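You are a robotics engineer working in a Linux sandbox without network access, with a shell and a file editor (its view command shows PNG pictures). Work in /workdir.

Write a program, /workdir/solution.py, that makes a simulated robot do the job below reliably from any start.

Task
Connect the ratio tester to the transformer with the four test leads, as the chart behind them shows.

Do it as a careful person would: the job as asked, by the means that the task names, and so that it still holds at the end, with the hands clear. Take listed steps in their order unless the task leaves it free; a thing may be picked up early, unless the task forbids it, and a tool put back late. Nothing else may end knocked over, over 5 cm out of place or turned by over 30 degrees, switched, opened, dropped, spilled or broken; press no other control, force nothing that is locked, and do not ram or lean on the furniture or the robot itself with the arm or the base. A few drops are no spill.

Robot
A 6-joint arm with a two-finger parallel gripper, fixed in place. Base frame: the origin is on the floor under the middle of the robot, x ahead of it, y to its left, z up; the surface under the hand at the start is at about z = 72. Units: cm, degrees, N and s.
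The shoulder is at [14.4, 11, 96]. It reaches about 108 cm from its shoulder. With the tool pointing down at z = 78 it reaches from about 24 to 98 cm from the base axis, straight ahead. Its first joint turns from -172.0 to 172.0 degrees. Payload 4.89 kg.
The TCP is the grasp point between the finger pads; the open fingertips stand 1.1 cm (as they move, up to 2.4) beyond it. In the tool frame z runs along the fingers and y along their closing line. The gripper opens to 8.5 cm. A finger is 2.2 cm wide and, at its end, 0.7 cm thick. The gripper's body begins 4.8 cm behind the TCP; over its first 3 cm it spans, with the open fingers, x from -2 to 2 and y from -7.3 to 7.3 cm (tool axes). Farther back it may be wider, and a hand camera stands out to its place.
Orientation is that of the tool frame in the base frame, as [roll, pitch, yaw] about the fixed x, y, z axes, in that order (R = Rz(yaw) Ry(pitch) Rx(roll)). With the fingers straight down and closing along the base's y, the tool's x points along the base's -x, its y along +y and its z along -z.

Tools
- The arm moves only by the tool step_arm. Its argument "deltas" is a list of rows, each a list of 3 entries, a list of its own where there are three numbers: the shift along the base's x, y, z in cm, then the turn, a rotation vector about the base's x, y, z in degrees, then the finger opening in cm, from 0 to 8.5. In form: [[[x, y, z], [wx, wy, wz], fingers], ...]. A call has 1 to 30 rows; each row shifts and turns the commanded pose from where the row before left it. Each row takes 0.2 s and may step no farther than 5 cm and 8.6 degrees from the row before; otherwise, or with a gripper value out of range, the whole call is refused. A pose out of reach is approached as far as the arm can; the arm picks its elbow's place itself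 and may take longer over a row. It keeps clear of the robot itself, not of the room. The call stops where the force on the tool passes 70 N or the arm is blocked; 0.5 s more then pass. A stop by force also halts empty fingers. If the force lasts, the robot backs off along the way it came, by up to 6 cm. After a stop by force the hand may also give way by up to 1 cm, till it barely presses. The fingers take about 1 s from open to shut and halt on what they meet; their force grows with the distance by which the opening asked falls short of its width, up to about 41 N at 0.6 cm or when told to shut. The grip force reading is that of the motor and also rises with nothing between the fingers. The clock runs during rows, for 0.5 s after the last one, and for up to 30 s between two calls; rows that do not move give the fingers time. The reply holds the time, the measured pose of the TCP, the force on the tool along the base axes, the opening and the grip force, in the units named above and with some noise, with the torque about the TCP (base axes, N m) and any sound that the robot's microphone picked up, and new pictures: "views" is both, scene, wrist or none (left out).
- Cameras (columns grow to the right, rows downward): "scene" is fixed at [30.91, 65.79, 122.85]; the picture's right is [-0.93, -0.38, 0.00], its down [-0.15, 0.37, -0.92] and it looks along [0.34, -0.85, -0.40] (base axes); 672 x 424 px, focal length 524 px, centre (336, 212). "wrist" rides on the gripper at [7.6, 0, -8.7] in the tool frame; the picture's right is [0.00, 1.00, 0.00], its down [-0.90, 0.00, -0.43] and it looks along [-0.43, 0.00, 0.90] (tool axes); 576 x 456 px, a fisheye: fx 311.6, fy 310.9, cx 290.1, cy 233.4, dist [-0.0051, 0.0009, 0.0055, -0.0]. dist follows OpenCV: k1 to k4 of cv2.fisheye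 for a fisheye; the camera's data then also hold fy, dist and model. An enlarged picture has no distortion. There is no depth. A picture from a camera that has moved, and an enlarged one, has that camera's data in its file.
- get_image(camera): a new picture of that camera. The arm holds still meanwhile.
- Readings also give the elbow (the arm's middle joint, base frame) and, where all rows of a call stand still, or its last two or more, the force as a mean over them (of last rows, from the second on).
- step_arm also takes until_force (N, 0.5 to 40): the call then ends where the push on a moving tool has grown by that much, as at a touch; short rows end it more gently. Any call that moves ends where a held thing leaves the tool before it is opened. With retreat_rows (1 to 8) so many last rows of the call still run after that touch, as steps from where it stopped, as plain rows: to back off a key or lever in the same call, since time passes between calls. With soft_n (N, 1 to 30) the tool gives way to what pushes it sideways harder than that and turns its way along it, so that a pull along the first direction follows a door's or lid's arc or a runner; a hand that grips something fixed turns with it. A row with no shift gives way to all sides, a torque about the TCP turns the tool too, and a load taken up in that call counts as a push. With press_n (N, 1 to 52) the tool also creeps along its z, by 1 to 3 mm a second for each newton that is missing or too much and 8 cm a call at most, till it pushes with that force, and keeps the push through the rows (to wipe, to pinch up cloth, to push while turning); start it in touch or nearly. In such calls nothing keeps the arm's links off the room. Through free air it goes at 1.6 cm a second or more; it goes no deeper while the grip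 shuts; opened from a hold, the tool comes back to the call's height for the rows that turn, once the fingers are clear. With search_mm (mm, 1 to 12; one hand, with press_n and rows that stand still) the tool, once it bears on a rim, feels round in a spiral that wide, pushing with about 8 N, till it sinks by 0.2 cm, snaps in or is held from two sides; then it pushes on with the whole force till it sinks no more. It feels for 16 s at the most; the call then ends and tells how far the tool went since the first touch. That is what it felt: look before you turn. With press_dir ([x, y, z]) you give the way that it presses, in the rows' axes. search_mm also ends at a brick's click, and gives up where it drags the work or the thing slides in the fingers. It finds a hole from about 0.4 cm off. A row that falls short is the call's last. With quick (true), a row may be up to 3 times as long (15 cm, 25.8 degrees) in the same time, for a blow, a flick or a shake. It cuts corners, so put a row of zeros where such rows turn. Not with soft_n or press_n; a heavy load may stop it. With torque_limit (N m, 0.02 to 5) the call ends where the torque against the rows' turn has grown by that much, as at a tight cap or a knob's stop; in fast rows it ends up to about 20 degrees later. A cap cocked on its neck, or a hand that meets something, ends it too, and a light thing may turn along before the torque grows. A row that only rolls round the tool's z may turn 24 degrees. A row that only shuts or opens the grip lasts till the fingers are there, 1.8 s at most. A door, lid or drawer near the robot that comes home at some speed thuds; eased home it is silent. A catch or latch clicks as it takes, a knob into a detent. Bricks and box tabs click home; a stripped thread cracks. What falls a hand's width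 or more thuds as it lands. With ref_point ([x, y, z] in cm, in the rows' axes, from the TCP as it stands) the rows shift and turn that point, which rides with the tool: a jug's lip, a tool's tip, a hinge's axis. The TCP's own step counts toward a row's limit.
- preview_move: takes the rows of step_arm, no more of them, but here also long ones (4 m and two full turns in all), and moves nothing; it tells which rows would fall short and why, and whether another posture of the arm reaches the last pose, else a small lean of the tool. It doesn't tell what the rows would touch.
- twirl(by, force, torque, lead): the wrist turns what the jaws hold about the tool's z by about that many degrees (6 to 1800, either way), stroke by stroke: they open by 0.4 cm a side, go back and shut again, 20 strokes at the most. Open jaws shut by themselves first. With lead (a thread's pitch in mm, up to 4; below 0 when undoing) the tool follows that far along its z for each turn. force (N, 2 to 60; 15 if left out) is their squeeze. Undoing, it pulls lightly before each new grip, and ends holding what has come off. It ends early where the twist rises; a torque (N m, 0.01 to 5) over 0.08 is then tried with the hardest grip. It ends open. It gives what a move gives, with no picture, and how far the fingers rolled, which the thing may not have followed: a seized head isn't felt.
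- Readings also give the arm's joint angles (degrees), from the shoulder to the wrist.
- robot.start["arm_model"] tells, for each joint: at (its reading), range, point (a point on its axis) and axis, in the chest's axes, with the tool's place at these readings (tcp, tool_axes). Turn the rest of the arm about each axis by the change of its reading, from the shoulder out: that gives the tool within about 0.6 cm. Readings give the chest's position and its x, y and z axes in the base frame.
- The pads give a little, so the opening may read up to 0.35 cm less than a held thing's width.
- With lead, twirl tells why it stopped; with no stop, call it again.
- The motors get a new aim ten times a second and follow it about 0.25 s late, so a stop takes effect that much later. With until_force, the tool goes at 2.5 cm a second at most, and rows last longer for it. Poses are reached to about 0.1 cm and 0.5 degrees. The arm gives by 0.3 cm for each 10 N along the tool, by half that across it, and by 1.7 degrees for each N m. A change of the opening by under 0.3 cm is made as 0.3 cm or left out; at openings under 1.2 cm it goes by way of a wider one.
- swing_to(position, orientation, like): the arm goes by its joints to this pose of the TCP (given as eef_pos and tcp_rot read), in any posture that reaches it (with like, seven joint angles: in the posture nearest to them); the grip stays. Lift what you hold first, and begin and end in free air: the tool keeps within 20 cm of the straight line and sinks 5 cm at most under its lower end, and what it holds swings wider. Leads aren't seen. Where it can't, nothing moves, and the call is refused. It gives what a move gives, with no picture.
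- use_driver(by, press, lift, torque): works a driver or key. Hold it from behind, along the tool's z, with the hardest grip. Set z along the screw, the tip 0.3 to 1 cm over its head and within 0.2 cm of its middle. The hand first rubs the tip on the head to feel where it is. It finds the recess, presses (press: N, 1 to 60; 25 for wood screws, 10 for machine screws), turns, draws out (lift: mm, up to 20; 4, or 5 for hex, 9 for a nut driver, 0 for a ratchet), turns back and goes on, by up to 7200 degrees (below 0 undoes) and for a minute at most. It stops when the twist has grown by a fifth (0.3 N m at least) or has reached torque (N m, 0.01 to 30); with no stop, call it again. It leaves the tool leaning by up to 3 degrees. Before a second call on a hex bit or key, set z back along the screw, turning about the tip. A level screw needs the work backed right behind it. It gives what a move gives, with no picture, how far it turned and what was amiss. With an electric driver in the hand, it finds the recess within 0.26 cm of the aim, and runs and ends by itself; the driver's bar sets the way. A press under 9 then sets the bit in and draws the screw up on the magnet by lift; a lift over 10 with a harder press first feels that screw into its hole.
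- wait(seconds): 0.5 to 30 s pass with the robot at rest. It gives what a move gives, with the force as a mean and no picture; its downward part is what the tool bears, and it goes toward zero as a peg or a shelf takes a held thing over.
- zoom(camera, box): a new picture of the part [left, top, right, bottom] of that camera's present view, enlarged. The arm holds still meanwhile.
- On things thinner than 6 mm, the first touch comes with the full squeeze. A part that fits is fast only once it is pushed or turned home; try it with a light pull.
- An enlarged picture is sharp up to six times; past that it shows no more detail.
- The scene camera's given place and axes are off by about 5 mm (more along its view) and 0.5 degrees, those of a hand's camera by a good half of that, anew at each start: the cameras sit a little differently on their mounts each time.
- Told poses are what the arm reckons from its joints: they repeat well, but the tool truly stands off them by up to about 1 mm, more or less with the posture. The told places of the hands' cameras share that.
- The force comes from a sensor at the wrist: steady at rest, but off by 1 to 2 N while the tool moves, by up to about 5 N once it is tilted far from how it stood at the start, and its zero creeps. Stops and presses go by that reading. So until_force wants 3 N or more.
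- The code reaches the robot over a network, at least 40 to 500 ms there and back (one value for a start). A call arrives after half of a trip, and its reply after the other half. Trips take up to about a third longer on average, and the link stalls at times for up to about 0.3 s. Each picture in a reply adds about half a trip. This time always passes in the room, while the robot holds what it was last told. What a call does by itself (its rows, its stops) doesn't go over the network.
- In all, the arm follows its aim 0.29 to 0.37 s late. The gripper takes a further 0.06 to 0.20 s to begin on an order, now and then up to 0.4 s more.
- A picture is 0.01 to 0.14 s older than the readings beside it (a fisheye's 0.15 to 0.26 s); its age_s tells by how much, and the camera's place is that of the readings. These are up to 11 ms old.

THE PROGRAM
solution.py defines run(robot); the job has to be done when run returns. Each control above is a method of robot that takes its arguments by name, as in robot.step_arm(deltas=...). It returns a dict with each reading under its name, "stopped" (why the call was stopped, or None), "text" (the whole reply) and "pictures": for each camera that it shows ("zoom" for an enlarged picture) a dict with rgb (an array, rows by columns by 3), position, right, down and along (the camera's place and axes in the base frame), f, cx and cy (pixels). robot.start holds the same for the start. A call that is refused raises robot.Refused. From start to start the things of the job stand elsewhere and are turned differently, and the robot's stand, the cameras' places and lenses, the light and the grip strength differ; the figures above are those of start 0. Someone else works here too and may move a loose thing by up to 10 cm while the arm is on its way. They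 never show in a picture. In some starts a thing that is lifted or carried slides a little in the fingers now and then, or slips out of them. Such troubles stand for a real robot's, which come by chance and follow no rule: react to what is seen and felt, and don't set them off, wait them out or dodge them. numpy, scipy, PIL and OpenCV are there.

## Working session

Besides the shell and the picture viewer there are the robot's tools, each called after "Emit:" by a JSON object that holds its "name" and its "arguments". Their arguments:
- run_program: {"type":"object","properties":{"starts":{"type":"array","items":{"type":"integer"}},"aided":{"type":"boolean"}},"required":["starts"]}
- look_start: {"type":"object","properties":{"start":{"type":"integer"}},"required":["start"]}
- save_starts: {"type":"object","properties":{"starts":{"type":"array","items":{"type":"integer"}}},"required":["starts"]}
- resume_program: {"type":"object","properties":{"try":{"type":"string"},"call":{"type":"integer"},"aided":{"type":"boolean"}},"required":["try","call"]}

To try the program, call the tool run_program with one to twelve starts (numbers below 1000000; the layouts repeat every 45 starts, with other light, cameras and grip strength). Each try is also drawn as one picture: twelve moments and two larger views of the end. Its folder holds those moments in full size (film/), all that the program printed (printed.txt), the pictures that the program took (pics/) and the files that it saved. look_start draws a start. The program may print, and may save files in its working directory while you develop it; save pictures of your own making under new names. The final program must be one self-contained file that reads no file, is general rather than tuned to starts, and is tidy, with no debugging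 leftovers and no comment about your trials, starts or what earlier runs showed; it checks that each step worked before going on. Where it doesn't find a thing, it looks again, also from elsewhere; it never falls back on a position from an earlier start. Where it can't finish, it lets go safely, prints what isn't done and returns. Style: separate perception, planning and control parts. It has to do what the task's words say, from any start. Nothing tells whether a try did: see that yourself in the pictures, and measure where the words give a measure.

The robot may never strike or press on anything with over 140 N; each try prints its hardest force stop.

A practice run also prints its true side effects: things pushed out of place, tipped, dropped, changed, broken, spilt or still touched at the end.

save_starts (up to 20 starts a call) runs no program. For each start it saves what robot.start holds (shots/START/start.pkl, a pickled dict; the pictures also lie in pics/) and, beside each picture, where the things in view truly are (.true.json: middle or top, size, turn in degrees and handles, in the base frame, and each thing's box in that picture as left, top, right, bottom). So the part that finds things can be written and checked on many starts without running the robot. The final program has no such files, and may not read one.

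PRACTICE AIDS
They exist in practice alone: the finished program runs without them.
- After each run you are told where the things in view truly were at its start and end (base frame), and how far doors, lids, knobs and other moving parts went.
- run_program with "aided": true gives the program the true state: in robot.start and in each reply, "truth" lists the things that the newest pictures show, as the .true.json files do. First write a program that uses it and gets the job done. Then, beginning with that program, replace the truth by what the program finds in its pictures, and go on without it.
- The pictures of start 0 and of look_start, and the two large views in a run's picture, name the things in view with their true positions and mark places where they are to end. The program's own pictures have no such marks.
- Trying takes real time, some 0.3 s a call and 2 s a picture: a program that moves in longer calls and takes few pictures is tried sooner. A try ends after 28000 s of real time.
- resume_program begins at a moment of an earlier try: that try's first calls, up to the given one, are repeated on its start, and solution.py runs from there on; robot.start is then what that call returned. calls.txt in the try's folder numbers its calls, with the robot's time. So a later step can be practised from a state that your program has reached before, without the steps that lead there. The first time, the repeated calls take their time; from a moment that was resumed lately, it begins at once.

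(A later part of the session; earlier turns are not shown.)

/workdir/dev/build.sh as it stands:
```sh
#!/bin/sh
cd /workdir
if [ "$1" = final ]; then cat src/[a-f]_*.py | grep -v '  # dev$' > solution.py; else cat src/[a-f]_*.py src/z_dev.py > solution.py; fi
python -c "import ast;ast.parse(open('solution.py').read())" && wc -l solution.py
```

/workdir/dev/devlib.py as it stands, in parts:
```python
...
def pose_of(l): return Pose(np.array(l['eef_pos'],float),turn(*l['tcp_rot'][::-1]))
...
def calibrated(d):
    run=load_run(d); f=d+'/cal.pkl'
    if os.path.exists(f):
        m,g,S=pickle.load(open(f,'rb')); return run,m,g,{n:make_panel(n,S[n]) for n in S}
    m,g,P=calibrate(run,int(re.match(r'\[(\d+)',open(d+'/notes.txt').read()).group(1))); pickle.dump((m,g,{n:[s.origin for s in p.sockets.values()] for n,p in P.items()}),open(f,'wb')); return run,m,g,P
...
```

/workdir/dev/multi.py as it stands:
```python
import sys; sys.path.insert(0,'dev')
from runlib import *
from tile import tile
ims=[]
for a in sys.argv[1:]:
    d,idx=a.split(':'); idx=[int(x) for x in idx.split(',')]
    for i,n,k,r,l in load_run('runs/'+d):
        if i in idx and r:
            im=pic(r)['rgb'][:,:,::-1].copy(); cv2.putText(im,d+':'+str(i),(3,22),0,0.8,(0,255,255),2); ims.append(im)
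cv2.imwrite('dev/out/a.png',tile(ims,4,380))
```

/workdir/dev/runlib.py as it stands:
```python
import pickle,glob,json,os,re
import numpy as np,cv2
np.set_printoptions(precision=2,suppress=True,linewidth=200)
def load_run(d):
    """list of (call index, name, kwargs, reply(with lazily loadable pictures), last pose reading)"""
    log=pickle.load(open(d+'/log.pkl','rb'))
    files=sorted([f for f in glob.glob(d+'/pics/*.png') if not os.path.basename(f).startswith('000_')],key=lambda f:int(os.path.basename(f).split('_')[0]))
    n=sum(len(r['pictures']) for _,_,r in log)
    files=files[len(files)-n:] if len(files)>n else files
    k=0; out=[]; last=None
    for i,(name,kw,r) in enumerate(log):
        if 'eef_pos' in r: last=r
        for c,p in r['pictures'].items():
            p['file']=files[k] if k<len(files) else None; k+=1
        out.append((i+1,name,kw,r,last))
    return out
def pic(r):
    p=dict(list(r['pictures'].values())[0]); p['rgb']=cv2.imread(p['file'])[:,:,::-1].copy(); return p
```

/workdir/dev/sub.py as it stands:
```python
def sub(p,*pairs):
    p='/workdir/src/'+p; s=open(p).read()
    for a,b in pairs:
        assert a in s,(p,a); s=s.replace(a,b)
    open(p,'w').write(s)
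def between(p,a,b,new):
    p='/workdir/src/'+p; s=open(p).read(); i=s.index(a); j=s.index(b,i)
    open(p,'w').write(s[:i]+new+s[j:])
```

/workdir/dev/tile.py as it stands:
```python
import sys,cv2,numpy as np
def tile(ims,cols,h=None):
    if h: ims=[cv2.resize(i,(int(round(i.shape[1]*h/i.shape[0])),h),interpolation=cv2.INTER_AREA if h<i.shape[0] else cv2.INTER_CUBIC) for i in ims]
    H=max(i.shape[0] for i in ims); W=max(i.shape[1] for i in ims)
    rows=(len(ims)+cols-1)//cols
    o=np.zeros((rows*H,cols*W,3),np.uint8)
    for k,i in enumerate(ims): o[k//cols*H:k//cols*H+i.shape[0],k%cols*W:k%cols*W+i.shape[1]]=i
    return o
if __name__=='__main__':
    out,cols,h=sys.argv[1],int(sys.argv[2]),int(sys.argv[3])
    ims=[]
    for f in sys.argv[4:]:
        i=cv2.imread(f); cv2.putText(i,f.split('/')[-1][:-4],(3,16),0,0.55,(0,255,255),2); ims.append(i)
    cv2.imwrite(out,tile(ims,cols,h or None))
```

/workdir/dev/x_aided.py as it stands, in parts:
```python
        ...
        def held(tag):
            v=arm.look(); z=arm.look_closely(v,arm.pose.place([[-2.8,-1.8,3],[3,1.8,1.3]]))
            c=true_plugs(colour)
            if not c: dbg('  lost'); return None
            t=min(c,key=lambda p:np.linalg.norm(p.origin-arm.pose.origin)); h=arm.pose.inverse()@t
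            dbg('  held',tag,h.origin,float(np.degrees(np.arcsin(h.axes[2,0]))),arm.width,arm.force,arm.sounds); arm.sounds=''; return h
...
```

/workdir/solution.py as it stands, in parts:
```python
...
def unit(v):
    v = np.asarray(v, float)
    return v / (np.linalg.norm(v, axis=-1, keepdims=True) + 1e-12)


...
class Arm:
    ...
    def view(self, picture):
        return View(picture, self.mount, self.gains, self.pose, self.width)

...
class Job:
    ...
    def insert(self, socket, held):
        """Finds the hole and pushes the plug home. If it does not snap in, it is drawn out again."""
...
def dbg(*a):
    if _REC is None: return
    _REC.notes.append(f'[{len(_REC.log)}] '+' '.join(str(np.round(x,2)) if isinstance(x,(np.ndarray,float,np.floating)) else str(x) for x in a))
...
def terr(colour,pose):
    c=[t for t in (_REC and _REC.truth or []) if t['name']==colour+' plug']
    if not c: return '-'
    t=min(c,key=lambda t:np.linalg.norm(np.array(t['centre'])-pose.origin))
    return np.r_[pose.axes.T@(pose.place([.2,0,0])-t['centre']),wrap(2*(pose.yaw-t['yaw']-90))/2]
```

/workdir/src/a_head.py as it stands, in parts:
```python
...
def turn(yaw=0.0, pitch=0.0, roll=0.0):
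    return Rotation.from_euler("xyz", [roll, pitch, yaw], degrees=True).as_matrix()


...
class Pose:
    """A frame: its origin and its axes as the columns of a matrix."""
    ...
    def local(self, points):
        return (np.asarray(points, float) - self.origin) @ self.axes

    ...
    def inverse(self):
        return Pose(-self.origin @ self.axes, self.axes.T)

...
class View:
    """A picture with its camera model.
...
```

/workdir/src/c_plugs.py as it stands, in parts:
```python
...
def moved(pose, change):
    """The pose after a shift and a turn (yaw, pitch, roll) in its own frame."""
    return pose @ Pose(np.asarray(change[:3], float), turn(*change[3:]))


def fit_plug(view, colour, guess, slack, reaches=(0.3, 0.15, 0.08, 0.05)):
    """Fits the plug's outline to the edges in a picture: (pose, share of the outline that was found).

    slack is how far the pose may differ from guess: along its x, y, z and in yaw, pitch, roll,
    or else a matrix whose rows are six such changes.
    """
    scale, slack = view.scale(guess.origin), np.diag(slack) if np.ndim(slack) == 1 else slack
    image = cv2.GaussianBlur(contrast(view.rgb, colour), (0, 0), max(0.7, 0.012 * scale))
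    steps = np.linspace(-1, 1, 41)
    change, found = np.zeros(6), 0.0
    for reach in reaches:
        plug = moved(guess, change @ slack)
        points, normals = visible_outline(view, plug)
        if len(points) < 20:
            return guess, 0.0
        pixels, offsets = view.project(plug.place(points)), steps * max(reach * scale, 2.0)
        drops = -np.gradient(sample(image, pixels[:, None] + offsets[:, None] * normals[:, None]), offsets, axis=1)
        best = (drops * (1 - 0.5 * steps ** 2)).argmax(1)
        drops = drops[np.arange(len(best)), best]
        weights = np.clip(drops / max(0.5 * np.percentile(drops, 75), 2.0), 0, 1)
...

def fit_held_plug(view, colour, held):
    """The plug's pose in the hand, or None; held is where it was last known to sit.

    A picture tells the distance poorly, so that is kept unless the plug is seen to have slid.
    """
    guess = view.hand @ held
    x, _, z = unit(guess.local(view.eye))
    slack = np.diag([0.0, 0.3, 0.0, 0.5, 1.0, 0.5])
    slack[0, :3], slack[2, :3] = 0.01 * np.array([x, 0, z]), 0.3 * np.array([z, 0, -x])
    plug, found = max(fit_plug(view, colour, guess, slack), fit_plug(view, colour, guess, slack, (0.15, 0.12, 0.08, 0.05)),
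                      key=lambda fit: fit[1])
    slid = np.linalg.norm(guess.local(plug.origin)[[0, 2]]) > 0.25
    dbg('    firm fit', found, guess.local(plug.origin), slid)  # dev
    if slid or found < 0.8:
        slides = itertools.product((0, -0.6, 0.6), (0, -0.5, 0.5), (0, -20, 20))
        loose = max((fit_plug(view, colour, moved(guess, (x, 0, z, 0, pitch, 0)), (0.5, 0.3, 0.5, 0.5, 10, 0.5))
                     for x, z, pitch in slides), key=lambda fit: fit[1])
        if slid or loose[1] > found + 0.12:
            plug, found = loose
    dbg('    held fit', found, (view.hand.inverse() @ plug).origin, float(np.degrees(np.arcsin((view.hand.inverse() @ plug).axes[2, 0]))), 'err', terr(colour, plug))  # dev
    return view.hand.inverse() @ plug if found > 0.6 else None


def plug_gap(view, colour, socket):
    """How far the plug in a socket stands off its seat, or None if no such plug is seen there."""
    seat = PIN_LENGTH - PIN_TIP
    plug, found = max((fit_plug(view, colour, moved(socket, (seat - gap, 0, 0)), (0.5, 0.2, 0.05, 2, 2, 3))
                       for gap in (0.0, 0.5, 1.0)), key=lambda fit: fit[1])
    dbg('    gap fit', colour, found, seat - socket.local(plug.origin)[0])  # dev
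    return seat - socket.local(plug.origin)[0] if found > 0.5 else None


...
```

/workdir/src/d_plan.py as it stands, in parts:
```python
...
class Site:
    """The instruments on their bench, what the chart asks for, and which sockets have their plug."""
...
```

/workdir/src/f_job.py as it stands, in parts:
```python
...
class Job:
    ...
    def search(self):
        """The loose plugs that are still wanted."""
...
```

View /workdir/dev/out/a.png

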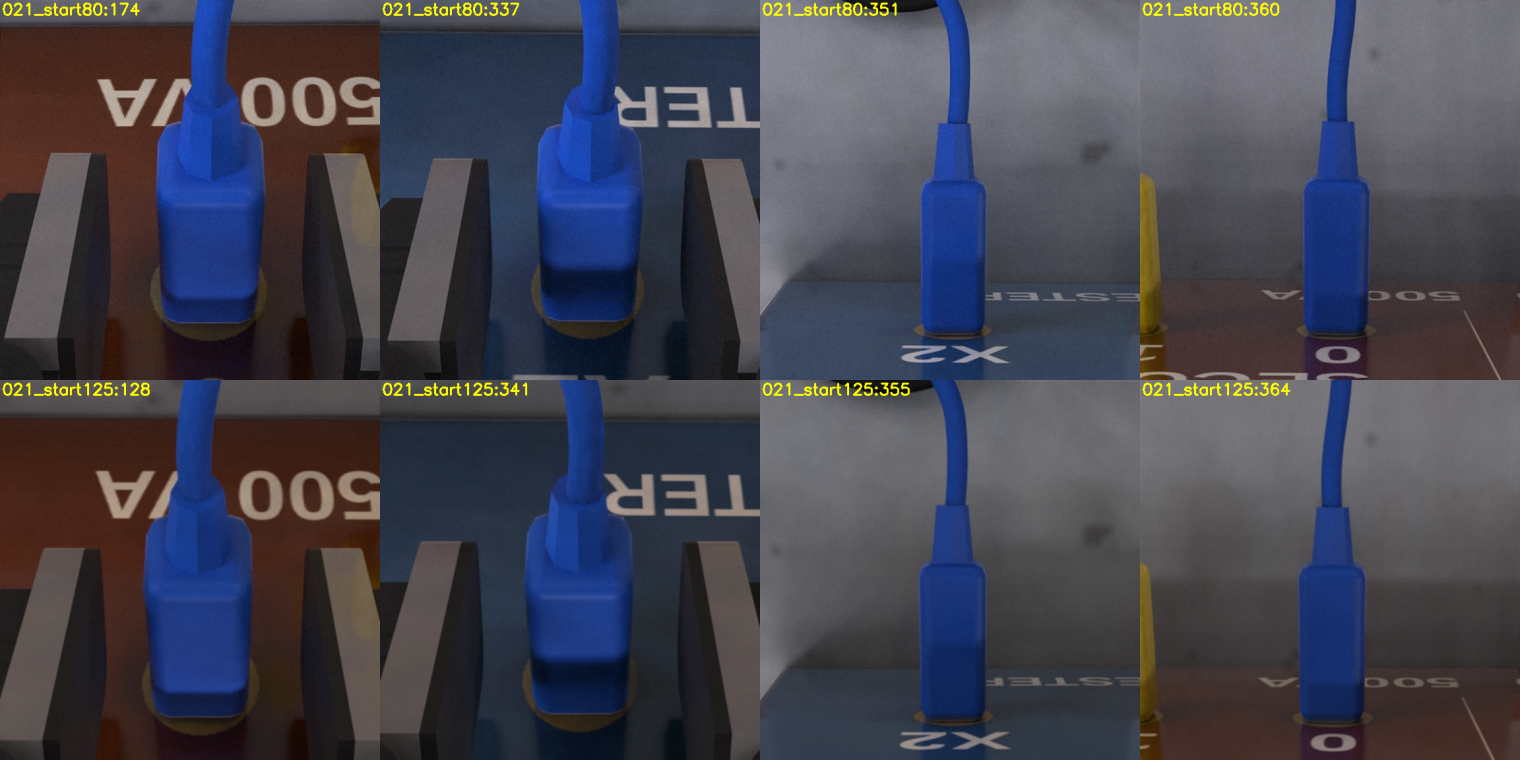

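Emit:
{"name": "run_program", "arguments": {"starts": [1001,2002,3003,4004,5005,6006,7007,8008,9009,10010,11011,12012]}}

```text
start 1001: the program ran to its end; ended at 543 s after 345 calls; force stops 0; side effects: none; picture: runs/022_start1001/film.png
truly, at the start (base frame, cm): red test lead middle [55.2, -3.4, 72.2]; red plug middle [66.7, 0.9, 72.6], turned -96.0 degrees; red plug middle [65.5, -10.2, 72.6], turned -99.0 degrees; black test lead middle [53.3, -19.0, 72.2]; black plug middle [65.3, -16.5, 72.6], turned -107.0 degrees; black plug middle [62.2, -27.2, 72.6], turned -106.0 degrees; yellow test lead middle [51.6, -36.5, 72.2]; yellow plug middle [63.7, -34.7, 72.6], turned -109.0 degrees; yellow plug middle [60.0, -45.3, 72.6], turned -109.0 degrees; blue test lead middle [52.7, -60.8, 72.2]; blue plug middle [64.3, -56.8, 72.6], turned -99.0 degrees; blue plug middle [62.6, -67.9, 72.6], turned -99.0 degrees
truly, at the end (base frame, cm): red test lead middle [62.3, -29.4, 74.9]; red plug middle [72.2, -45.6, 77.5], turned -90.0 degrees; red plug middle [72.2, -9.0, 77.5], turned -90.0 degrees; black test lead middle [62.2, -25.7, 73.7]; black plug middle [72.2, -14.0, 77.5], turned -90.0 degrees; black plug middle [72.2, -37.0, 77.5], turned -90.0 degrees; yellow test lead middle [63.6, -37.9, 74.1]; yellow plug middle [72.2, -19.0, 77.5], turned -90.0 degrees; yellow plug middle [72.2, -55.7, 77.5], turned -90.0 degrees; blue test lead middle [61.4, -36.3, 74.8]; blue plug middle [72.2, -51.4, 77.5], turned -90.0 degrees; blue plug middle [72.2, -24.0, 77.5], turned -90.0 degrees
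All four leads are connected.
events: STEP 9, -> park 1

start 2002: the program ran to its end; ended at 626 s after 354 calls; force stops 0; side effects: none; picture: runs/022_start2002/film.png
truly, at the start (base frame, cm): red test lead middle [52.0, 11.6, 72.2]; red plug middle [64.1, 9.8, 72.6], turned -126.0 degrees; red plug middle [57.5, 0.7, 72.6], turned -126.0 degrees; black test lead middle [50.6, -13.1, 72.2]; black plug middle [62.1, -8.9, 72.6], turned -97.0 degrees; black plug middle [60.7, -20.0, 72.6], turned -97.0 degrees; yellow test lead middle [45.8, -31.7, 72.3]; yellow plug middle [56.2, -24.2, 72.6], turned -81.0 degrees; yellow plug middle [56.7, -35.2, 72.6], turned -80.0 degrees; blue test lead middle [47.2, -47.0, 72.3]; blue plug middle [59.3, -45.8, 72.6], turned -111.0 degrees; blue plug middle [55.2, -56.1, 72.6], turned -112.0 degrees
truly, at the end (base frame, cm): red test lead middle [57.3, -18.9, 75.1]; red plug middle [67.2, -35.6, 77.5], turned -90.0 degrees; red plug middle [67.2, 1.0, 77.5], turned -90.0 degrees; black test lead middle [57.1, -15.6, 73.6]; black plug middle [67.2, -4.0, 77.5], turned -90.0 degrees; black plug middle [67.2, -27.0, 77.5], turned -90.0 degrees; yellow test lead middle [58.0, -28.1, 74.6]; yellow plug middle [67.2, -9.0, 77.5], turned -90.0 degrees; yellow plug middle [67.2, -45.7, 77.5], turned -90.0 degrees; blue test lead middle [55.9, -25.2, 74.9]; blue plug middle [67.2, -41.4, 77.5], turned -90.0 degrees; blue plug middle [67.2, -14.0, 77.5], turned -90.0 degrees
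All four leads are connected.
events: STEP 10, -> park 1, COVERED 2, SKIM 2, UNHOOK 1, SEARCH 1

start 3003: the program ran to its end; ended at 643 s after 405 calls; force stops 0; side effects: none; picture: runs/022_start3003/film.png
truly, at the start (base frame, cm): red test lead middle [67.0, 10.2, 72.2]; red plug middle [77.6, 16.3, 72.6], turned -87.0 degrees; red plug middle [78.2, 5.2, 72.6], turned -87.0 degrees; black test lead middle [56.3, -15.1, 72.2]; black plug middle [68.6, -15.8, 72.6], turned -120.0 degrees; black plug middle [62.9, -25.5, 72.6], turned -120.0 degrees; yellow test lead middle [53.5, -38.5, 72.3]; yellow plug middle [61.2, -33.3, 72.7], turned -65.0 degrees; yellow plug middle [64.8, -44.1, 72.6], turned -67.0 degrees; blue test lead middle [43.1, -44.0, 71.3]; blue plug middle [55.0, -41.3, 72.7], turned -106.0 degrees; blue plug middle [52.1, -52.2, 72.7], turned -105.0 degrees
truly, at the end (base frame, cm): red test lead middle [62.0, -24.0, 74.7]; red plug middle [72.2, -40.6, 77.5], turned -90.0 degrees; red plug middle [72.2, -4.0, 77.5], turned -90.0 degrees; black test lead middle [62.3, -20.6, 73.7]; black plug middle [72.2, -9.0, 77.5], turned -90.0 degrees; black plug middle [72.2, -32.0, 77.5], turned -90.0 degrees; yellow test lead middle [63.7, -32.0, 74.9]; yellow plug middle [72.2, -14.0, 77.5], turned -90.0 degrees; yellow plug middle [72.2, -50.7, 77.5], turned -90.0 degrees; blue test lead middle [61.2, -33.0, 74.5]; blue plug middle [72.2, -19.0, 77.5], turned -90.0 degrees; blue plug middle [72.2, -46.4, 77.5], turned -90.0 degrees
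All four leads are connected.
events: STEP 11, -> park 2,   PULL 1

start 4004: the program ran to its end; ended at 526 s after 337 calls; force stops 0; side effects: none; picture: runs/022_start4004/film.png
truly, at the start (base frame, cm): red test lead middle [49.4, 12.5, 72.2]; red plug middle [61.2, 15.8, 72.6], turned -101.0 degrees; red plug middle [59.0, 4.9, 72.6], turned -101.0 degrees; black test lead middle [46.6, -6.2, 72.2]; black plug middle [58.7, -4.7, 72.6], turned -110.0 degrees; black plug middle [54.8, -15.2, 72.6], turned -110.0 degrees; yellow test lead middle [51.6, -26.0, 72.2]; yellow plug middle [63.5, -23.4, 72.6], turned -105.0 degrees; yellow plug middle [60.6, -34.2, 72.6], turned -105.0 degrees; blue test lead middle [49.6, -54.0, 72.2]; blue plug middle [57.8, -45.0, 72.6], turned -70.0 degrees; blue plug middle [61.7, -55.5, 72.6], turned -70.0 degrees
truly, at the end (base frame, cm): red test lead middle [57.4, -19.3, 75.0]; red plug middle [67.2, -35.6, 77.5], turned -90.0 degrees; red plug middle [67.2, 1.0, 77.5], turned -90.0 degrees; black test lead middle [57.1, -15.6, 73.7]; black plug middle [67.2, -4.0, 77.5], turned -90.0 degrees; black plug middle [67.2, -27.0, 77.5], turned -90.0 degrees; yellow test lead middle [58.6, -28.0, 74.0]; yellow plug middle [67.2, -9.0, 77.5], turned -89.0 degrees; yellow plug middle [67.2, -45.7, 77.5], turned -90.0 degrees; blue test lead middle [56.8, -26.0, 74.8]; blue plug middle [67.2, -41.4, 77.5], turned -90.0 degrees; blue plug middle [67.2, -14.0, 77.5], turned -90.0 degrees
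All four leads are connected.
events: STEP 8

start 5005: the program ran to its end; ended at 488 s after 330 calls; force stops 0; side effects: none; picture: runs/022_start5005/film.png
truly, at the start (base frame, cm): red test lead middle [56.4, -1.5, 72.2]; red plug middle [67.2, 4.3, 72.6], turned -89.0 degrees; red plug middle [67.5, -6.9, 72.6], turned -89.0 degrees; black test lead middle [55.9, -19.8, 72.2]; black plug middle [67.4, -15.4, 72.6], turned -96.0 degrees; black plug middle [66.2, -26.5, 72.6], turned -96.0 degrees; yellow test lead middle [53.9, -46.2, 72.2]; yellow plug middle [62.1, -37.2, 72.6], turned -70.0 degrees; yellow plug middle [66.0, -47.7, 72.6], turned -70.0 degrees; blue test lead middle [53.2, -46.0, 72.2]; blue plug middle [65.0, -42.8, 72.6], turned -102.0 degrees; blue plug middle [62.7, -53.8, 72.6], turned -102.0 degrees
truly, at the end (base frame, cm): red test lead middle [63.1, -27.6, 75.0]; red plug middle [72.2, -45.6, 77.5], turned -90.0 degrees; red plug middle [72.2, -9.0, 77.5], turned -90.0 degrees; black test lead middle [63.1, -23.8, 74.3]; black plug middle [72.2, -14.0, 77.5], turned -90.0 degrees; black plug middle [72.2, -37.0, 77.5], turned -90.0 degrees; yellow test lead middle [63.1, -36.4, 75.1]; yellow plug middle [72.2, -19.0, 77.5], turned -90.0 degrees; yellow plug middle [72.2, -55.7, 77.5], turned -90.0 degrees; blue test lead middle [62.2, -40.3, 74.6]; blue plug middle [72.2, -24.0, 77.5], turned -90.0 degrees; blue plug middle [72.2, -51.4, 77.5], turned -90.0 degrees
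All four leads are connected.
events: STEP 9, -> park 1, SEARCH 1

start 6006: the program ran to its end; ended at 613 s after 345 calls; force stops 0; side effects: none; picture: runs/022_start6006/film.png
truly, at the start (base frame, cm): red test lead middle [46.4, 12.7, 72.2]; red plug middle [57.1, 18.6, 72.6], turned -89.0 degrees; red plug middle [57.4, 7.4, 72.6], turned -89.0 degrees; black test lead middle [42.8, -11.2, 72.3]; black plug middle [54.0, -6.1, 72.6], turned -93.0 degrees; black plug middle [53.4, -17.4, 72.7], turned -92.0 degrees; yellow test lead middle [44.9, -23.5, 72.2]; yellow plug middle [57.1, -24.1, 72.6], turned -120.0 degrees; yellow plug middle [51.5, -33.8, 72.6], turned -120.0 degrees; blue test lead middle [47.2, -55.2, 72.2]; blue plug middle [56.7, -47.5, 72.6], turned -78.0 degrees; blue plug middle [58.9, -58.4, 72.6], turned -78.0 degrees
truly, at the end (base frame, cm): red test lead middle [52.4, -19.2, 74.9]; red plug middle [62.2, -35.6, 77.5], turned -90.0 degrees; red plug middle [62.2, 1.0, 77.5], turned -90.0 degrees; black test lead middle [52.2, -15.6, 73.7]; black plug middle [62.2, -4.0, 77.5], turned -90.0 degrees; black plug middle [62.2, -27.0, 77.5], turned -90.0 degrees; yellow test lead middle [53.6, -28.0, 74.0]; yellow plug middle [62.2, -9.0, 77.5], turned -89.0 degrees; yellow plug middle [62.2, -45.7, 77.5], turned -91.0 degrees; blue test lead middle [52.0, -26.1, 74.7]; blue plug middle [62.2, -41.4, 77.5], turned -90.0 degrees; blue plug middle [62.2, -14.0, 77.5], turned -90.0 degrees
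All four leads are connected.
events: STEP 8

start 7007: the program ran to its end; ended at 535 s after 364 calls; force stops 0; side effects: none; picture: runs/022_start7007/film.png
truly, at the start (base frame, cm): red test lead middle [45.5, 9.4, 72.2]; red plug middle [57.6, 11.0, 72.6], turned -109.0 degrees; red plug middle [53.9, 0.5, 72.6], turned -109.0 degrees; black test lead middle [42.5, -13.1, 72.2]; black plug middle [51.7, -5.0, 72.6], turned -76.0 degrees; black plug middle [54.5, -15.8, 72.6], turned -76.0 degrees; yellow test lead middle [47.0, -28.4, 72.2]; yellow plug middle [58.3, -23.7, 72.6], turned -95.0 degrees; yellow plug middle [57.4, -34.9, 72.6], turned -95.0 degrees; blue test lead middle [46.6, -51.7, 72.2]; blue plug middle [54.9, -42.7, 72.6], turned -70.0 degrees; blue plug middle [58.7, -53.2, 72.6], turned -70.0 degrees
truly, at the end (base frame, cm): red test lead middle [52.3, -14.2, 74.8]; red plug middle [62.2, -30.6, 77.5], turned -90.0 degrees; red plug middle [62.2, 6.0, 77.5], turned -90.0 degrees; black test lead middle [52.0, -10.8, 73.7]; black plug middle [62.2, 1.0, 77.5], turned -90.0 degrees; black plug middle [62.2, -22.0, 77.5], turned -90.0 degrees; yellow test lead middle [53.4, -22.5, 74.9]; yellow plug middle [62.2, -4.0, 77.5], turned -90.0 degrees; yellow plug middle [62.2, -40.7, 77.5], turned -90.0 degrees; blue test lead middle [51.8, -21.6, 76.7]; blue plug middle [62.2, -36.4, 77.5], turned -90.0 degrees; blue plug middle [62.2, -9.0, 77.5], turned -90.0 degrees
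All four leads are connected.
events: STEP 10, -> park 2

start 8008: the program ran to its end; ended at 648 s after 375 calls; force stops 0; side effects: none; picture: runs/022_start8008/film.png
truly, at the start (base frame, cm): red test lead middle [57.2, 1.9, 72.2]; red plug middle [68.1, 9.0, 72.6], turned -57.0 degrees; black test lead middle [49.2, -15.7, 72.2]; black plug middle [59.5, -9.2, 72.6], turned -85.0 degrees; black plug middle [60.5, -20.3, 72.6], turned -85.0 degrees; yellow test lead middle [51.9, -44.5, 72.3]; yellow plug middle [62.5, -38.3, 72.6], turned -87.0 degrees; yellow plug middle [62.9, -49.5, 72.6], turned -86.0 degrees; blue test lead middle [47.2, -54.2, 72.3]; blue plug middle [59.5, -54.0, 72.7], turned -116.0 degrees; blue plug middle [54.4, -64.0, 72.6], turned -118.0 degrees
truly, at the end (base frame, cm): red test lead middle [58.2, -23.5, 75.2]; red plug middle [67.2, -45.6, 77.5], turned -90.0 degrees; red plug middle [67.2, -9.0, 77.5], turned -90.0 degrees; black test lead middle [57.6, -29.5, 73.7]; black plug middle [67.2, -37.0, 77.5], turned -90.0 degrees; black plug middle [67.2, -14.0, 77.5], turned -90.0 degrees; yellow test lead middle [58.2, -37.8, 73.7]; yellow plug middle [67.2, -19.0, 77.5], turned -90.0 degrees; yellow plug middle [67.2, -55.7, 77.5], turned -90.0 degrees; blue test lead middle [57.1, -34.1, 74.3]; blue plug middle [67.2, -51.4, 77.5], turned -90.0 degrees; blue plug middle [67.2, -24.0, 77.5], turned -90.0 degrees
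All four leads are connected.
events: STEP 10, -> park 1,   PULL 1

start 9009: the program ran to its end; ended at 732 s after 410 calls; force stops 0; side effects: none; picture: runs/022_start9009/film.png
truly, at the start (base frame, cm): red test lead middle [53.0, 3.6, 72.2]; red plug middle [64.9, 6.3, 72.6], turned -104.0 degrees; red plug middle [62.2, -4.5, 72.6], turned -104.0 degrees; black test lead middle [55.5, -23.8, 72.5]; black plug middle [62.6, -14.2, 72.7], turned -65.0 degrees; black plug middle [68.0, -24.3, 72.6], turned -66.0 degrees; yellow test lead middle [55.6, -24.8, 72.3]; yellow plug middle [66.2, -18.8, 72.6], turned -87.0 degrees; yellow plug middle [66.6, -30.1, 72.6], turned -86.0 degrees; blue test lead middle [57.8, -65.2, 72.2]; blue plug middle [65.3, -55.6, 72.6], turned -65.0 degrees; blue plug middle [70.0, -65.7, 72.6], turned -65.0 degrees
truly, at the end (base frame, cm): red test lead middle [62.8, -25.1, 74.2]; red plug middle [72.2, -40.6, 77.5], turned -90.0 degrees; red plug middle [72.2, -4.0, 77.5], turned -90.0 degrees; black test lead middle [61.8, -20.2, 74.3]; black plug middle [72.2, -9.0, 77.5], turned -90.0 degrees; black plug middle [72.1, -32.0, 77.6], turned -90.0 degrees; yellow test lead middle [63.3, -31.8, 73.7]; yellow plug middle [72.2, -14.0, 77.5], turned -90.0 degrees; yellow plug middle [72.2, -50.7, 77.5], turned -91.0 degrees; blue test lead middle [62.3, -31.5, 75.9]; blue plug middle [72.2, -46.4, 77.5], turned -90.0 degrees; blue plug middle [72.2, -19.0, 77.5], turned -90.0 degrees
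All four leads are connected.
events: STEP 12,   PULL 2, COVERED 1, SKIM 2, UNFIT 2

start 10010: the program ran to its end; ended at 541 s after 347 calls; force stops 0; side effects: none; picture: runs/022_start10010/film.png
truly, at the start (base frame, cm): red test lead middle [62.4, 15.5, 72.2]; red plug middle [74.6, 16.5, 72.6], turned -112.0 degrees; red plug middle [70.4, 6.2, 72.6], turned -112.0 degrees; black test lead middle [57.7, -22.3, 72.3]; black plug middle [67.4, -14.8, 72.6], turned -80.0 degrees; black plug middle [69.4, -25.9, 72.6], turned -80.0 degrees; yellow test lead middle [51.3, -34.7, 72.2]; yellow plug middle [62.4, -29.7, 72.7], turned -94.0 degrees; yellow plug middle [61.8, -40.9, 72.6], turned -93.0 degrees; blue test lead middle [52.7, -54.8, 72.2]; blue plug middle [64.8, -53.1, 72.6], turned -109.0 degrees; blue plug middle [61.1, -63.6, 72.6], turned -109.0 degrees
truly, at the end (base frame, cm): red test lead middle [62.4, -24.1, 75.0]; red plug middle [72.2, -40.6, 77.5], turned -90.0 degrees; red plug middle [72.2, -4.0, 77.5], turned -90.0 degrees; black test lead middle [61.9, -20.7, 73.7]; black plug middle [72.2, -9.0, 77.5], turned -90.0 degrees; black plug middle [72.2, -32.0, 77.5], turned -90.0 degrees; yellow test lead middle [63.6, -32.9, 74.1]; yellow plug middle [72.2, -14.0, 77.5], turned -90.0 degrees; yellow plug middle [72.2, -50.7, 77.5], turned -90.0 degrees; blue test lead middle [61.2, -30.8, 74.8]; blue plug middle [72.2, -46.4, 77.5], turned -90.0 degrees; blue plug middle [72.2, -19.0, 77.5], turned -90.0 degrees
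All four leads are connected.
events: STEP 8, COVERED 1, SKIM 1, SEARCH 1

start 11011: the program ran to its end; ended at 638 s after 412 calls; force stops 0; side effects: none; picture: runs/022_start11011/film.png
truly, at the start (base frame, cm): red test lead middle [42.6, -15.8, 72.3]; red plug middle [53.5, -10.2, 72.6], turned -89.0 degrees; red plug middle [53.5, -21.5, 72.6], turned -92.0 degrees; black test lead middle [39.8, -24.2, 72.3]; black plug middle [50.1, -17.4, 72.7], turned -86.0 degrees; black plug middle [50.9, -28.6, 72.6], turned -86.0 degrees; yellow test lead middle [41.1, -39.8, 72.3]; yellow plug middle [53.1, -37.0, 72.6], turned -104.0 degrees; yellow plug middle [50.2, -47.9, 72.6], turned -100.0 degrees; blue test lead middle [38.6, -43.0, 72.3]; blue plug middle [50.9, -43.0, 72.7], turned -115.0 degrees; blue plug middle [45.6, -53.0, 72.6], turned -118.0 degrees
truly, at the end (base frame, cm): red test lead middle [47.1, -23.6, 74.9]; red plug middle [57.2, -9.0, 77.5], turned -90.0 degrees; red plug middle [57.2, -45.6, 77.5], turned -91.0 degrees; black test lead middle [47.5, -20.9, 75.0]; black plug middle [57.2, -14.0, 77.5], turned -90.0 degrees; black plug middle [57.2, -37.0, 77.5], turned -90.0 degrees; yellow test lead middle [47.4, -35.7, 74.3]; yellow plug middle [57.2, -19.0, 77.5], turned -90.0 degrees; yellow plug middle [57.2, -55.7, 77.5], turned -91.0 degrees; blue test lead middle [47.8, -36.4, 74.6]; blue plug middle [57.2, -24.0, 77.5], turned -90.0 degrees; blue plug middle [57.2, -51.4, 77.5], turned -90.0 degrees
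All four leads are connected.
events: STEP 14, -> park 3,   PULL 3, COVERED 2, SKIM 1

start 12012: the program ran to its end; ended at 548 s after 353 calls; force stops 0; side effects: none; picture: runs/022_start12012/film.png
truly, at the start (base frame, cm): red test lead middle [53.3, 0.2, 72.3]; red plug middle [62.5, 8.4, 72.6], turned -75.0 degrees; red plug middle [65.4, -2.6, 72.7], turned -73.0 degrees; black test lead middle [57.3, -4.2, 72.4]; black plug middle [68.0, 1.4, 72.6], turned -93.0 degrees; black plug middle [68.2, -9.7, 72.6], turned -91.0 degrees; yellow test lead middle [55.6, -20.3, 72.2]; yellow plug middle [67.7, -20.2, 72.6], turned -119.0 degrees; yellow plug middle [62.6, -30.2, 72.6], turned -117.0 degrees; blue test lead middle [57.7, -33.3, 72.3]; blue plug middle [68.5, -26.0, 72.6], turned -89.0 degrees; blue plug middle [68.6, -37.2, 72.6], turned -89.0 degrees
truly, at the end (base frame, cm): red test lead middle [62.0, -6.8, 74.4]; red plug middle [72.2, 11.0, 77.5], turned -90.0 degrees; red plug middle [72.2, -25.6, 77.5], turned -90.0 degrees; black test lead middle [61.4, -4.7, 73.7]; black plug middle [72.2, 6.0, 77.5], turned -90.0 degrees; black plug middle [72.2, -17.0, 77.5], turned -90.0 degrees; yellow test lead middle [62.8, -17.5, 74.7]; yellow plug middle [72.2, 1.0, 77.5], turned -89.0 degrees; yellow plug middle [72.2, -35.7, 77.5], turned -90.0 degrees; blue test lead middle [62.0, -16.6, 76.0]; blue plug middle [72.2, -31.4, 77.5], turned -90.0 degrees; blue plug middle [72.2, -4.0, 77.5], turned -90.0 degrees
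All four leads are connected.
events: STEP 11, -> park 2,   PULL 1
```

```bash
cd /workdir && awk '/STEP black.*PRIMARY 0/{f=1} f' runs/022_start9009/notes.txt | grep -v seen | sed 's/  */ /g; s/err -//' | cut -c1-110 | head -70
```

```text
[308] STEP black [ -5.03 -20.93] 19 -> PRIMARY 0
[311] inspect 0.96  clear 2.92 cover 0.0 
[313] SKIM [-2.82 0. 1.03] -0.05
[317] pregrasp 0.63 [ 0.05 -0.03 -0.03] 
[320] grasp 0.03 1.33 33.8
[323] firm fit 0.53 [0. 0.11 0.01] False
[323] held fit 0.8 [0.27 0.03 1.6 ] 30.45 
[323] UNFIT
[325] put down [ -5.5 -28. ] [0.06 0.04 0.1 ] 1.27
[330] STEP black [ -5.2 -28.08] -18 -> PRIMARY 0
[333] inspect 0.86  clear 3.56 cover 0.0 
[337] pregrasp 0.75 [ 0.17 0.01 -0.05] 
[340] grasp -0.02 1.33 33.9
[343] firm fit 0.52 [-0. 0.08 -0.01] False
[343] held fit 0.91 [0.28 0.04 1.58] 30.97 
[343] UNFIT
[345] put down [ -5.5 -28. ] [-0.01 -0.08 0.18] 1.33
[353] STEP black [ -5.44 -28.02] -24 -> PRIMARY 0
[356] inspect 0.88  clear 3.74 cover 0.13 COVERED
[358] SKIM [-2.82 -0. 1.03] 0.05
[362] pregrasp 0.41 [ 0.23 -0.07 -0. ] 
[365] grasp -0.02 1.33 34.0
[368] firm fit 0.62 [ 0.01 -0.05 0.01] False
[368] held fit 1.0 [-0.45 0.02 2.4 ] 25.38 
[368] hole 0.97 [ 0. 0.02 -0.03] True
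[370] in [ 0.71 -0.02 -0.09] [-1.9 -1.2 -1.6]
[378] push 8 [-31.1 1.5 -0.1] snap
[379] seated [ 1.77 0.01 -0.13]
[382] gap fit black 0.99 -0.07
[387] gap fit red 0.98 -0.04
[390] gap fit black 0.97 -0.05
[393] gap fit yellow 0.97 -0.05
[396] gap fit blue 0.99 -0.05
[399] gap fit black 0.98 0.01
[402] gap fit red 1.0 -0.02
[405] gap fit blue 1.0 -0.04
[408] gap fit yellow 0.99 -0.04
```

```bash
cd /workdir && python dev/multi.py 022_start9009:311,317,323,337,343,362,368,399
```

```text
(no output)
```

View /workdir/dev/out/a.png

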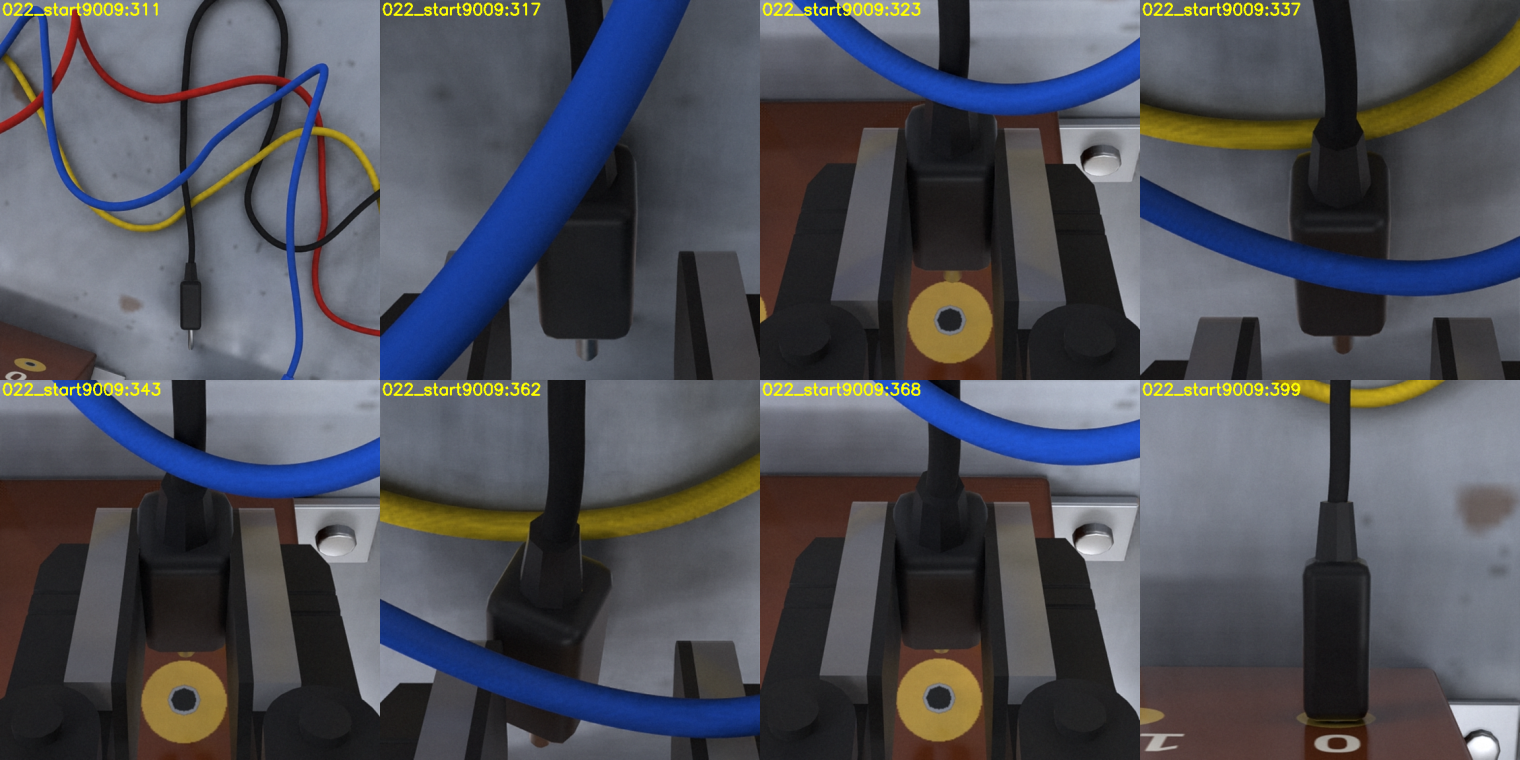

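```bash
cd /workdir && cat dev/t_held.py | head -30; grep -h -B1 "held fit" runs/02[0-2]_*/notes.txt runs/01[678]_*/notes.txt | grep "firm fit" | awk '$4<0.8 || /True/' | wc -l; grep -H -A1 "firm fit" runs/02[0-2]_*/notes.txt runs/018_*/notes.txt | grep -v "^--" | paste - - | sed 's/  */ /g; s/runs\///g; s/\/notes.txt//g; s/err -//' | awk '$4<0.8 || /True/' | cut -c1-150
```

```text
from devlib import *
import devlib
LOG=[]
devlib.dbg=lambda *a:LOG.append(a)
for d in sorted(sum([glob.glob(a) for a in sys.argv[1:]],[])):
    run,m,g,P=calibrated(d); site=Site(list(P.values())); R={i:(n,k,r,l) for i,n,k,r,l in run}
    V=lambda i:View(pic(R[i][2]),m,g,pose_of(R[i][3]),R[i][3]['width'])
    out=[]
    for l in open(d+'/notes.txt').read().split('\n'):
        mm=re.match(r'\[(\d+)\]\s+(.*)',l)
        if not mm: continue
        i=int(mm.group(1)); t=mm.group(2)
        if t.startswith('STEP'):
            c=t.split()[1]; xy=np.array(re.search(r'\[(.*?)\]',t).group(1).split(),float); yaw=float(t.split(']')[1].split()[0])
            pose=Pose(np.array([xy[0]+site.front,xy[1]+site.left,site.plug_z]),turn(yaw))
        if t.startswith('pregrasp'): pose,_=fit_plug(V(i),c,pose,(0.5,0.4,0.03,10,1,1))
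        if t.startswith('grasp') : held=pose_of(R[i][3]).inverse()@Pose(pose.origin,turn(pose.yaw))
        if t.startswith('held fit'):
            LOG.clear(); h=fit_held_plug(V(i),c,held); old=t.split('err')[0][9:]
        if t.startswith('seated') and h is not None:
            hand=pose_of(R[i][3]); s=min(site.sockets.values(),key=lambda s:abs(s.origin[1]-hand.origin[1]))
            tip=s.local((hand@h).place((PIN_TIP,0,0)))
            if c=='black' or LOG[0][1]<0.95 or LOG[0][3] or abs(tip[0]-1.42)>0.12: print(d[5:],c,'firm',round(LOG[0][1],2),LOG[0][2],'->',round(LOG[1][1],2),LOG[1][2],round(LOG[1][3],1),'tip',tip,'| old',t[7:])
5
022_start4004:[192] firm fit 0.72 [0. 0.1 0. ] False	022_start4004-[192] held fit 1.0 [-0.09 0.07 2.37] 12.89 
022_start5005:[289] firm fit 0.64 [0.02 0.1 0.03] False	022_start5005-[289] held fit 1.0 [-0.08 0.09 2.32] 14.16 
022_start9009:[323] firm fit 0.53 [0. 0.11 0.01] False	022_start9009-[323] held fit 0.8 [0.27 0.03 1.6 ] 30.45 
022_start9009:[343] firm fit 0.52 [-0. 0.08 -0.01] False	022_start9009-[343] held fit 0.91 [0.28 0.04 1.58] 30.97 
022_start9009:[368] firm fit 0.62 [ 0.01 -0.05 0.01] False	022_start9009-[368] held fit 1.0 [-0.45 0.02 2.4 ] 25.38 
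```

```bash
cd /workdir && cat > dev/t_loose.py <<'E'
from devlib import *
import devlib
devlib.dbg=lambda *a:None
np.set_printoptions(precision=2,suppress=True)
for a in sys.argv[1:]:
    d,idx=a.split(':'); d='runs/'+d; idx=[int(x) for x in idx.split(',')]
    run,m,g,P=calibrated(d); site=Site(list(P.values())); R={i:(n,k,r,l) for i,n,k,r,l in run}
    V=lambda i:View(pic(R[i][2]),m,g,pose_of(R[i][3]),R[i][3]['width'])
    for l in open(d+'/notes.txt').read().split('\n'):
        mm=re.match(r'\[(\d+)\]\s+(.*)',l)
        if not mm: continue
        i=int(mm.group(1)); t=mm.group(2)
        if t.startswith('STEP'):
            c=t.split()[1]; xy=np.array(re.search(r'\[(.*?)\]',t).group(1).split(),float); yaw=float(t.split(']')[1].split()[0])
            pose=Pose(np.array([xy[0]+site.front,xy[1]+site.left,site.plug_z]),turn(yaw))
        if t.startswith('pregrasp') and any(0<j-i<10 for j in idx): pose,_=fit_plug(V(i),c,pose,(0.5,0.4,0.03,10,1,1))
        if t.startswith('grasp') : held=pose_of(R[i][3]).inverse()@Pose(pose.origin,turn(pose.yaw))
        if t.startswith('held fit') and i in idx:
            v=V(i); guess=v.hand@held; print(d,i,c,held.origin)
            F=[fit_plug(v, c, moved(guess, (x, 0, z, 0, pitch, 0)), (0.5, 0.3, 0.5, 0.5, 10, 0.5)) for x,z,pitch in itertools.product((0, -0.6, 0.6), (0, -0.5, 0.5), (0, -20, 20))]
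            seen=set()
            for p,f in sorted(F,key=lambda x:-x[1]):
                h=v.hand.inverse()@p; key=(round(f,1),tuple(np.round(h.origin/0.2)))
                if key in seen or f<0.6: continue
                seen.add(key); print('   ',round(f,2),guess.local(p.origin),round(np.degrees(np.arcsin(h.axes[2,0]))))
            h=fit_held_plug(v,c,held); print('  ->',h and (h.origin,round(np.degrees(np.arcsin(h.axes[2,0])))))
E
python dev/t_loose.py 022_start9009:323,343,368 022_start4004:192 022_start5005:289 | head -60
```

```text
runs/022_start9009 323 black [-0.16 -0.06  2.33]
    0.82 [-0.68  0.08  0.56] 31
    0.75 [ 0.44  0.11 -0.01] 32
    0.73 [0.27 0.11 0.44] 48
    0.66 [0.59 0.06 0.44] 46
    0.65 [ 0.15  0.09 -0.04] 23
  -> (array([0.29, 0.02, 1.58]), 31)
runs/022_start9009 343 black [-0.16 -0.01  2.33]
    0.91 [-0.67  0.06  0.56] 31
    0.88 [ 0.19  0.06 -0.02] 25
    0.87 [0.   0.07 0.09] 25
    0.84 [ 0.52  0.06 -0.25] 22
    0.71 [-0.1   0.06  0.47] 41
    0.66 [0.51 0.05 0.08] 38
    0.63 [-0.02 -0.35 -0.31] 36
    0.61 [ 0.58 -0.    0.43] 47
  -> (array([0.28, 0.05, 1.58]), 31)
runs/022_start9009 368 black [-0.19  0.04  2.25]
    1.0 [ 0.29 -0.02 -0.05] 25
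    1.0 [-0.41 -0.02  0.41] 30
    1.0 [ 0.54 -0.02 -0.21] 24
    0.87 [ 0.99 -0.04 -0.53] 20
    0.73 [-0.23  0.02  0.24] 26
    0.7 [-0.05 -0.01  0.47] 42
    0.7 [-0.51 -0.02  0.57] 27
    0.69 [-0.3  -0.02  0.43] 26
    0.65 [ 0.28  0.01 -0.09] 23
    0.64 [ 0.53 -0.02  0.12] 40
    0.61 [ 0.25 -0.03  0.08] 23
  -> (array([-0.45,  0.02,  2.4 ]), 25)
runs/022_start4004 192 yellow [-0.11 -0.05  2.27]
    1.0 [ 0.03  0.12 -0.11] 13
    1.0 [-0.    0.12 -0.09] 13
    0.81 [-0.69  0.1   0.51] 24
    0.67 [-0.06  0.13  0.47] 39
    0.64 [ 0.05  0.12 -0.14] 13
    0.62 [0.47 0.13 0.  ] 32
    0.6 [-0.19  0.12 -0.01] 20
  -> (array([-0.1 ,  0.07,  2.39]), 13)
runs/022_start5005 289 red [-0.11 -0.01  2.31]
    1.0 [-0.04  0.1  -0.01] 14
    1.0 [ 0.01  0.1  -0.05] 14
    1.0 [-0.08  0.1   0.01] 15
    1.0 [-0.42  0.09  0.29] 20
    0.71 [0.38 0.1  0.31] 41
    0.68 [-0.05  0.11  0.5 ] 39
    0.62 [0.46 0.1  0.02] 30
  -> (array([-0.07,  0.09,  2.31]), 14)
```

```bash
cd /workdir && python - <<'E'
import sys; sys.path.insert(0,'/workdir/dev')
from sub import *
between('c_plugs.py','def fit_held_plug','def plug_gap','''def fit_held_plug(view, colour, held):
    """The plug's pose in the hand, or None; held is where it was last known to sit.

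    A picture tells the distance poorly, so that is kept unless the plug is seen to have slid,
    and of fits that are alike the one with the least slide is taken.
    """
    guess = view.hand @ held

    def slide(pose):
        return np.linalg.norm(guess.local(pose.origin)[[0, 2]])

    x, _, z = unit(guess.local(view.eye))
    slack = np.diag([0.0, 0.3, 0.0, 0.5, 1.0, 0.5])
    slack[0, :3], slack[2, :3] = 0.01 * np.array([x, 0, z]), 0.3 * np.array([z, 0, -x])
    plug, found = max((fit_plug(view, colour, guess, slack, reach) for reach in (0.3, 0.15)), key=lambda fit: fit[1])
    dbg('    firm fit', found, guess.local(plug.origin), slide(plug) > 0.25)  # dev
    if slide(plug) > 0.25 or found < 0.8:
        starts = (moved(guess, (x, 0, z, 0, pitch, 0))
                  for x, z, pitch in itertools.product((0, -0.6, 0.6), (0, -0.5, 0.5), (0, -20, 20)))
        loose = max((fit_plug(view, colour, start, (0.5, 0.3, 0.5, 0.5, 10, 0.5)) for start in starts),
                    key=lambda fit: fit[1] - 0.2 * slide(fit[0]))
        if slide(plug) > 0.25 or loose[1] > found + 0.12:
            plug, found = loose
    dbg('    held fit', found, (view.hand.inverse() @ plug).origin, float(np.degrees(np.arcsin((view.hand.inverse() @ plug).axes[2, 0]))), 'err', terr(colour, plug))  # dev
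    return view.hand.inverse() @ plug if found > 0.6 else None


''')
sub('c_plugs.py',('def fit_plug(view, colour, guess, slack, reaches=(0.3, 0.15, 0.08, 0.05)):','def fit_plug(view, colour, guess, slack, first_reach=0.3):'),
 ('    or else a matrix whose rows are six such changes.\n','    or else a matrix whose rows are six such changes. Edges are sought up to first_reach away.\n'),
 ('    for reach in reaches:\n','    for reach in (first_reach, 0.15, 0.08, 0.05):\n'))
E
python dev/t_loose.py 022_start9009:323,343,368 022_start4004:192 022_start5005:289 | grep -E "runs|->"; dev/build.sh final; awk 'length>120{print FILENAME": "FNR": "length}' solution.py; python -m pyflakes solution.py 2>&1 | head; python - <<'E'
import ast,re
s=open('/workdir/solution.py').read(); t=ast.parse(s)
names=set()
for n in ast.walk(t):
    if isinstance(n,(ast.FunctionDef,ast.ClassDef)): names.add(n.name)
    if isinstance(n,ast.Name) and isinstance(n.ctx,ast.Store): names.add(n.id)
    if isinstance(n,ast.Attribute) and isinstance(n.ctx,ast.Store): names.add(n.attr)
    if isinstance(n,ast.arg): names.add(n.arg)
print([n for n in names if len(re.findall(r'\b'+n+r'\b',s))<2])
print([l for l in s.split('\n') if 'dbg' in l or 'terr(' in l])
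E
grep -h "^\[.*CARRY\|gone\|FAILED\|NO PULL\|NOT SEATED\|RESEAT" runs/02[0-2]_*/notes.txt | cut -c1-120; grep -h -B1 -A1 "SEARCH" runs/022_*/notes.txt | sed 's/  */ /g' | cut -c1-90
```

```text
runs/022_start9009 323 black [-0.16 -0.06  2.33]
  -> (array([-0.57,  0.06,  2.49]), 32)
runs/022_start9009 343 black [-0.16 -0.01  2.33]
  -> (array([-0.19,  0.05,  2.25]), 25)
runs/022_start9009 368 black [-0.19  0.04  2.25]
  -> (array([-0.45,  0.02,  2.4 ]), 25)
runs/022_start4004 192 yellow [-0.11 -0.05  2.27]
  -> (array([-0.05,  0.07,  2.31]), 13)
runs/022_start5005 289 red [-0.11 -0.01  2.31]
  -> (array([-0.08,  0.09,  2.33]), 14)
1398 solution.py
solution.py: 594: 121
solution.py: 773: 121
python3.13: No module named pyflakes
['__matmul__', 'run']
[]
[122]   CARRY stopped in row 6: the held thing left the tool; the commanded pose is now the measured one 0.0 [0.5 0.9 0.
[240] in [ 0.35 0. -0.15] [ 0.3 0.8 -1.7]
[241] SEARCH [ 0.98 0. -0.15] [-2.1 -1. -0.3]
[248] push 6 [-30.1 2.6 4.9] snap
--
[218] in [ 0.29 0. -0.01] [0.7 1.6 0.9]
[219] SEARCH [ 0.95 0.03 -0.03] [0.5 0.5 0.7]
[226] push 6 [-28.9 5.3 3.3] snap
--
[195] in [ 0.18 -0.07 -0.04] [-1.1 1.7 -0.9]
[196] SEARCH [ 1.07 0.04 -0.03] [-1.7 0.5 -1.6]
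[201] push 4 [-20.3 4. 0.8] snap
```

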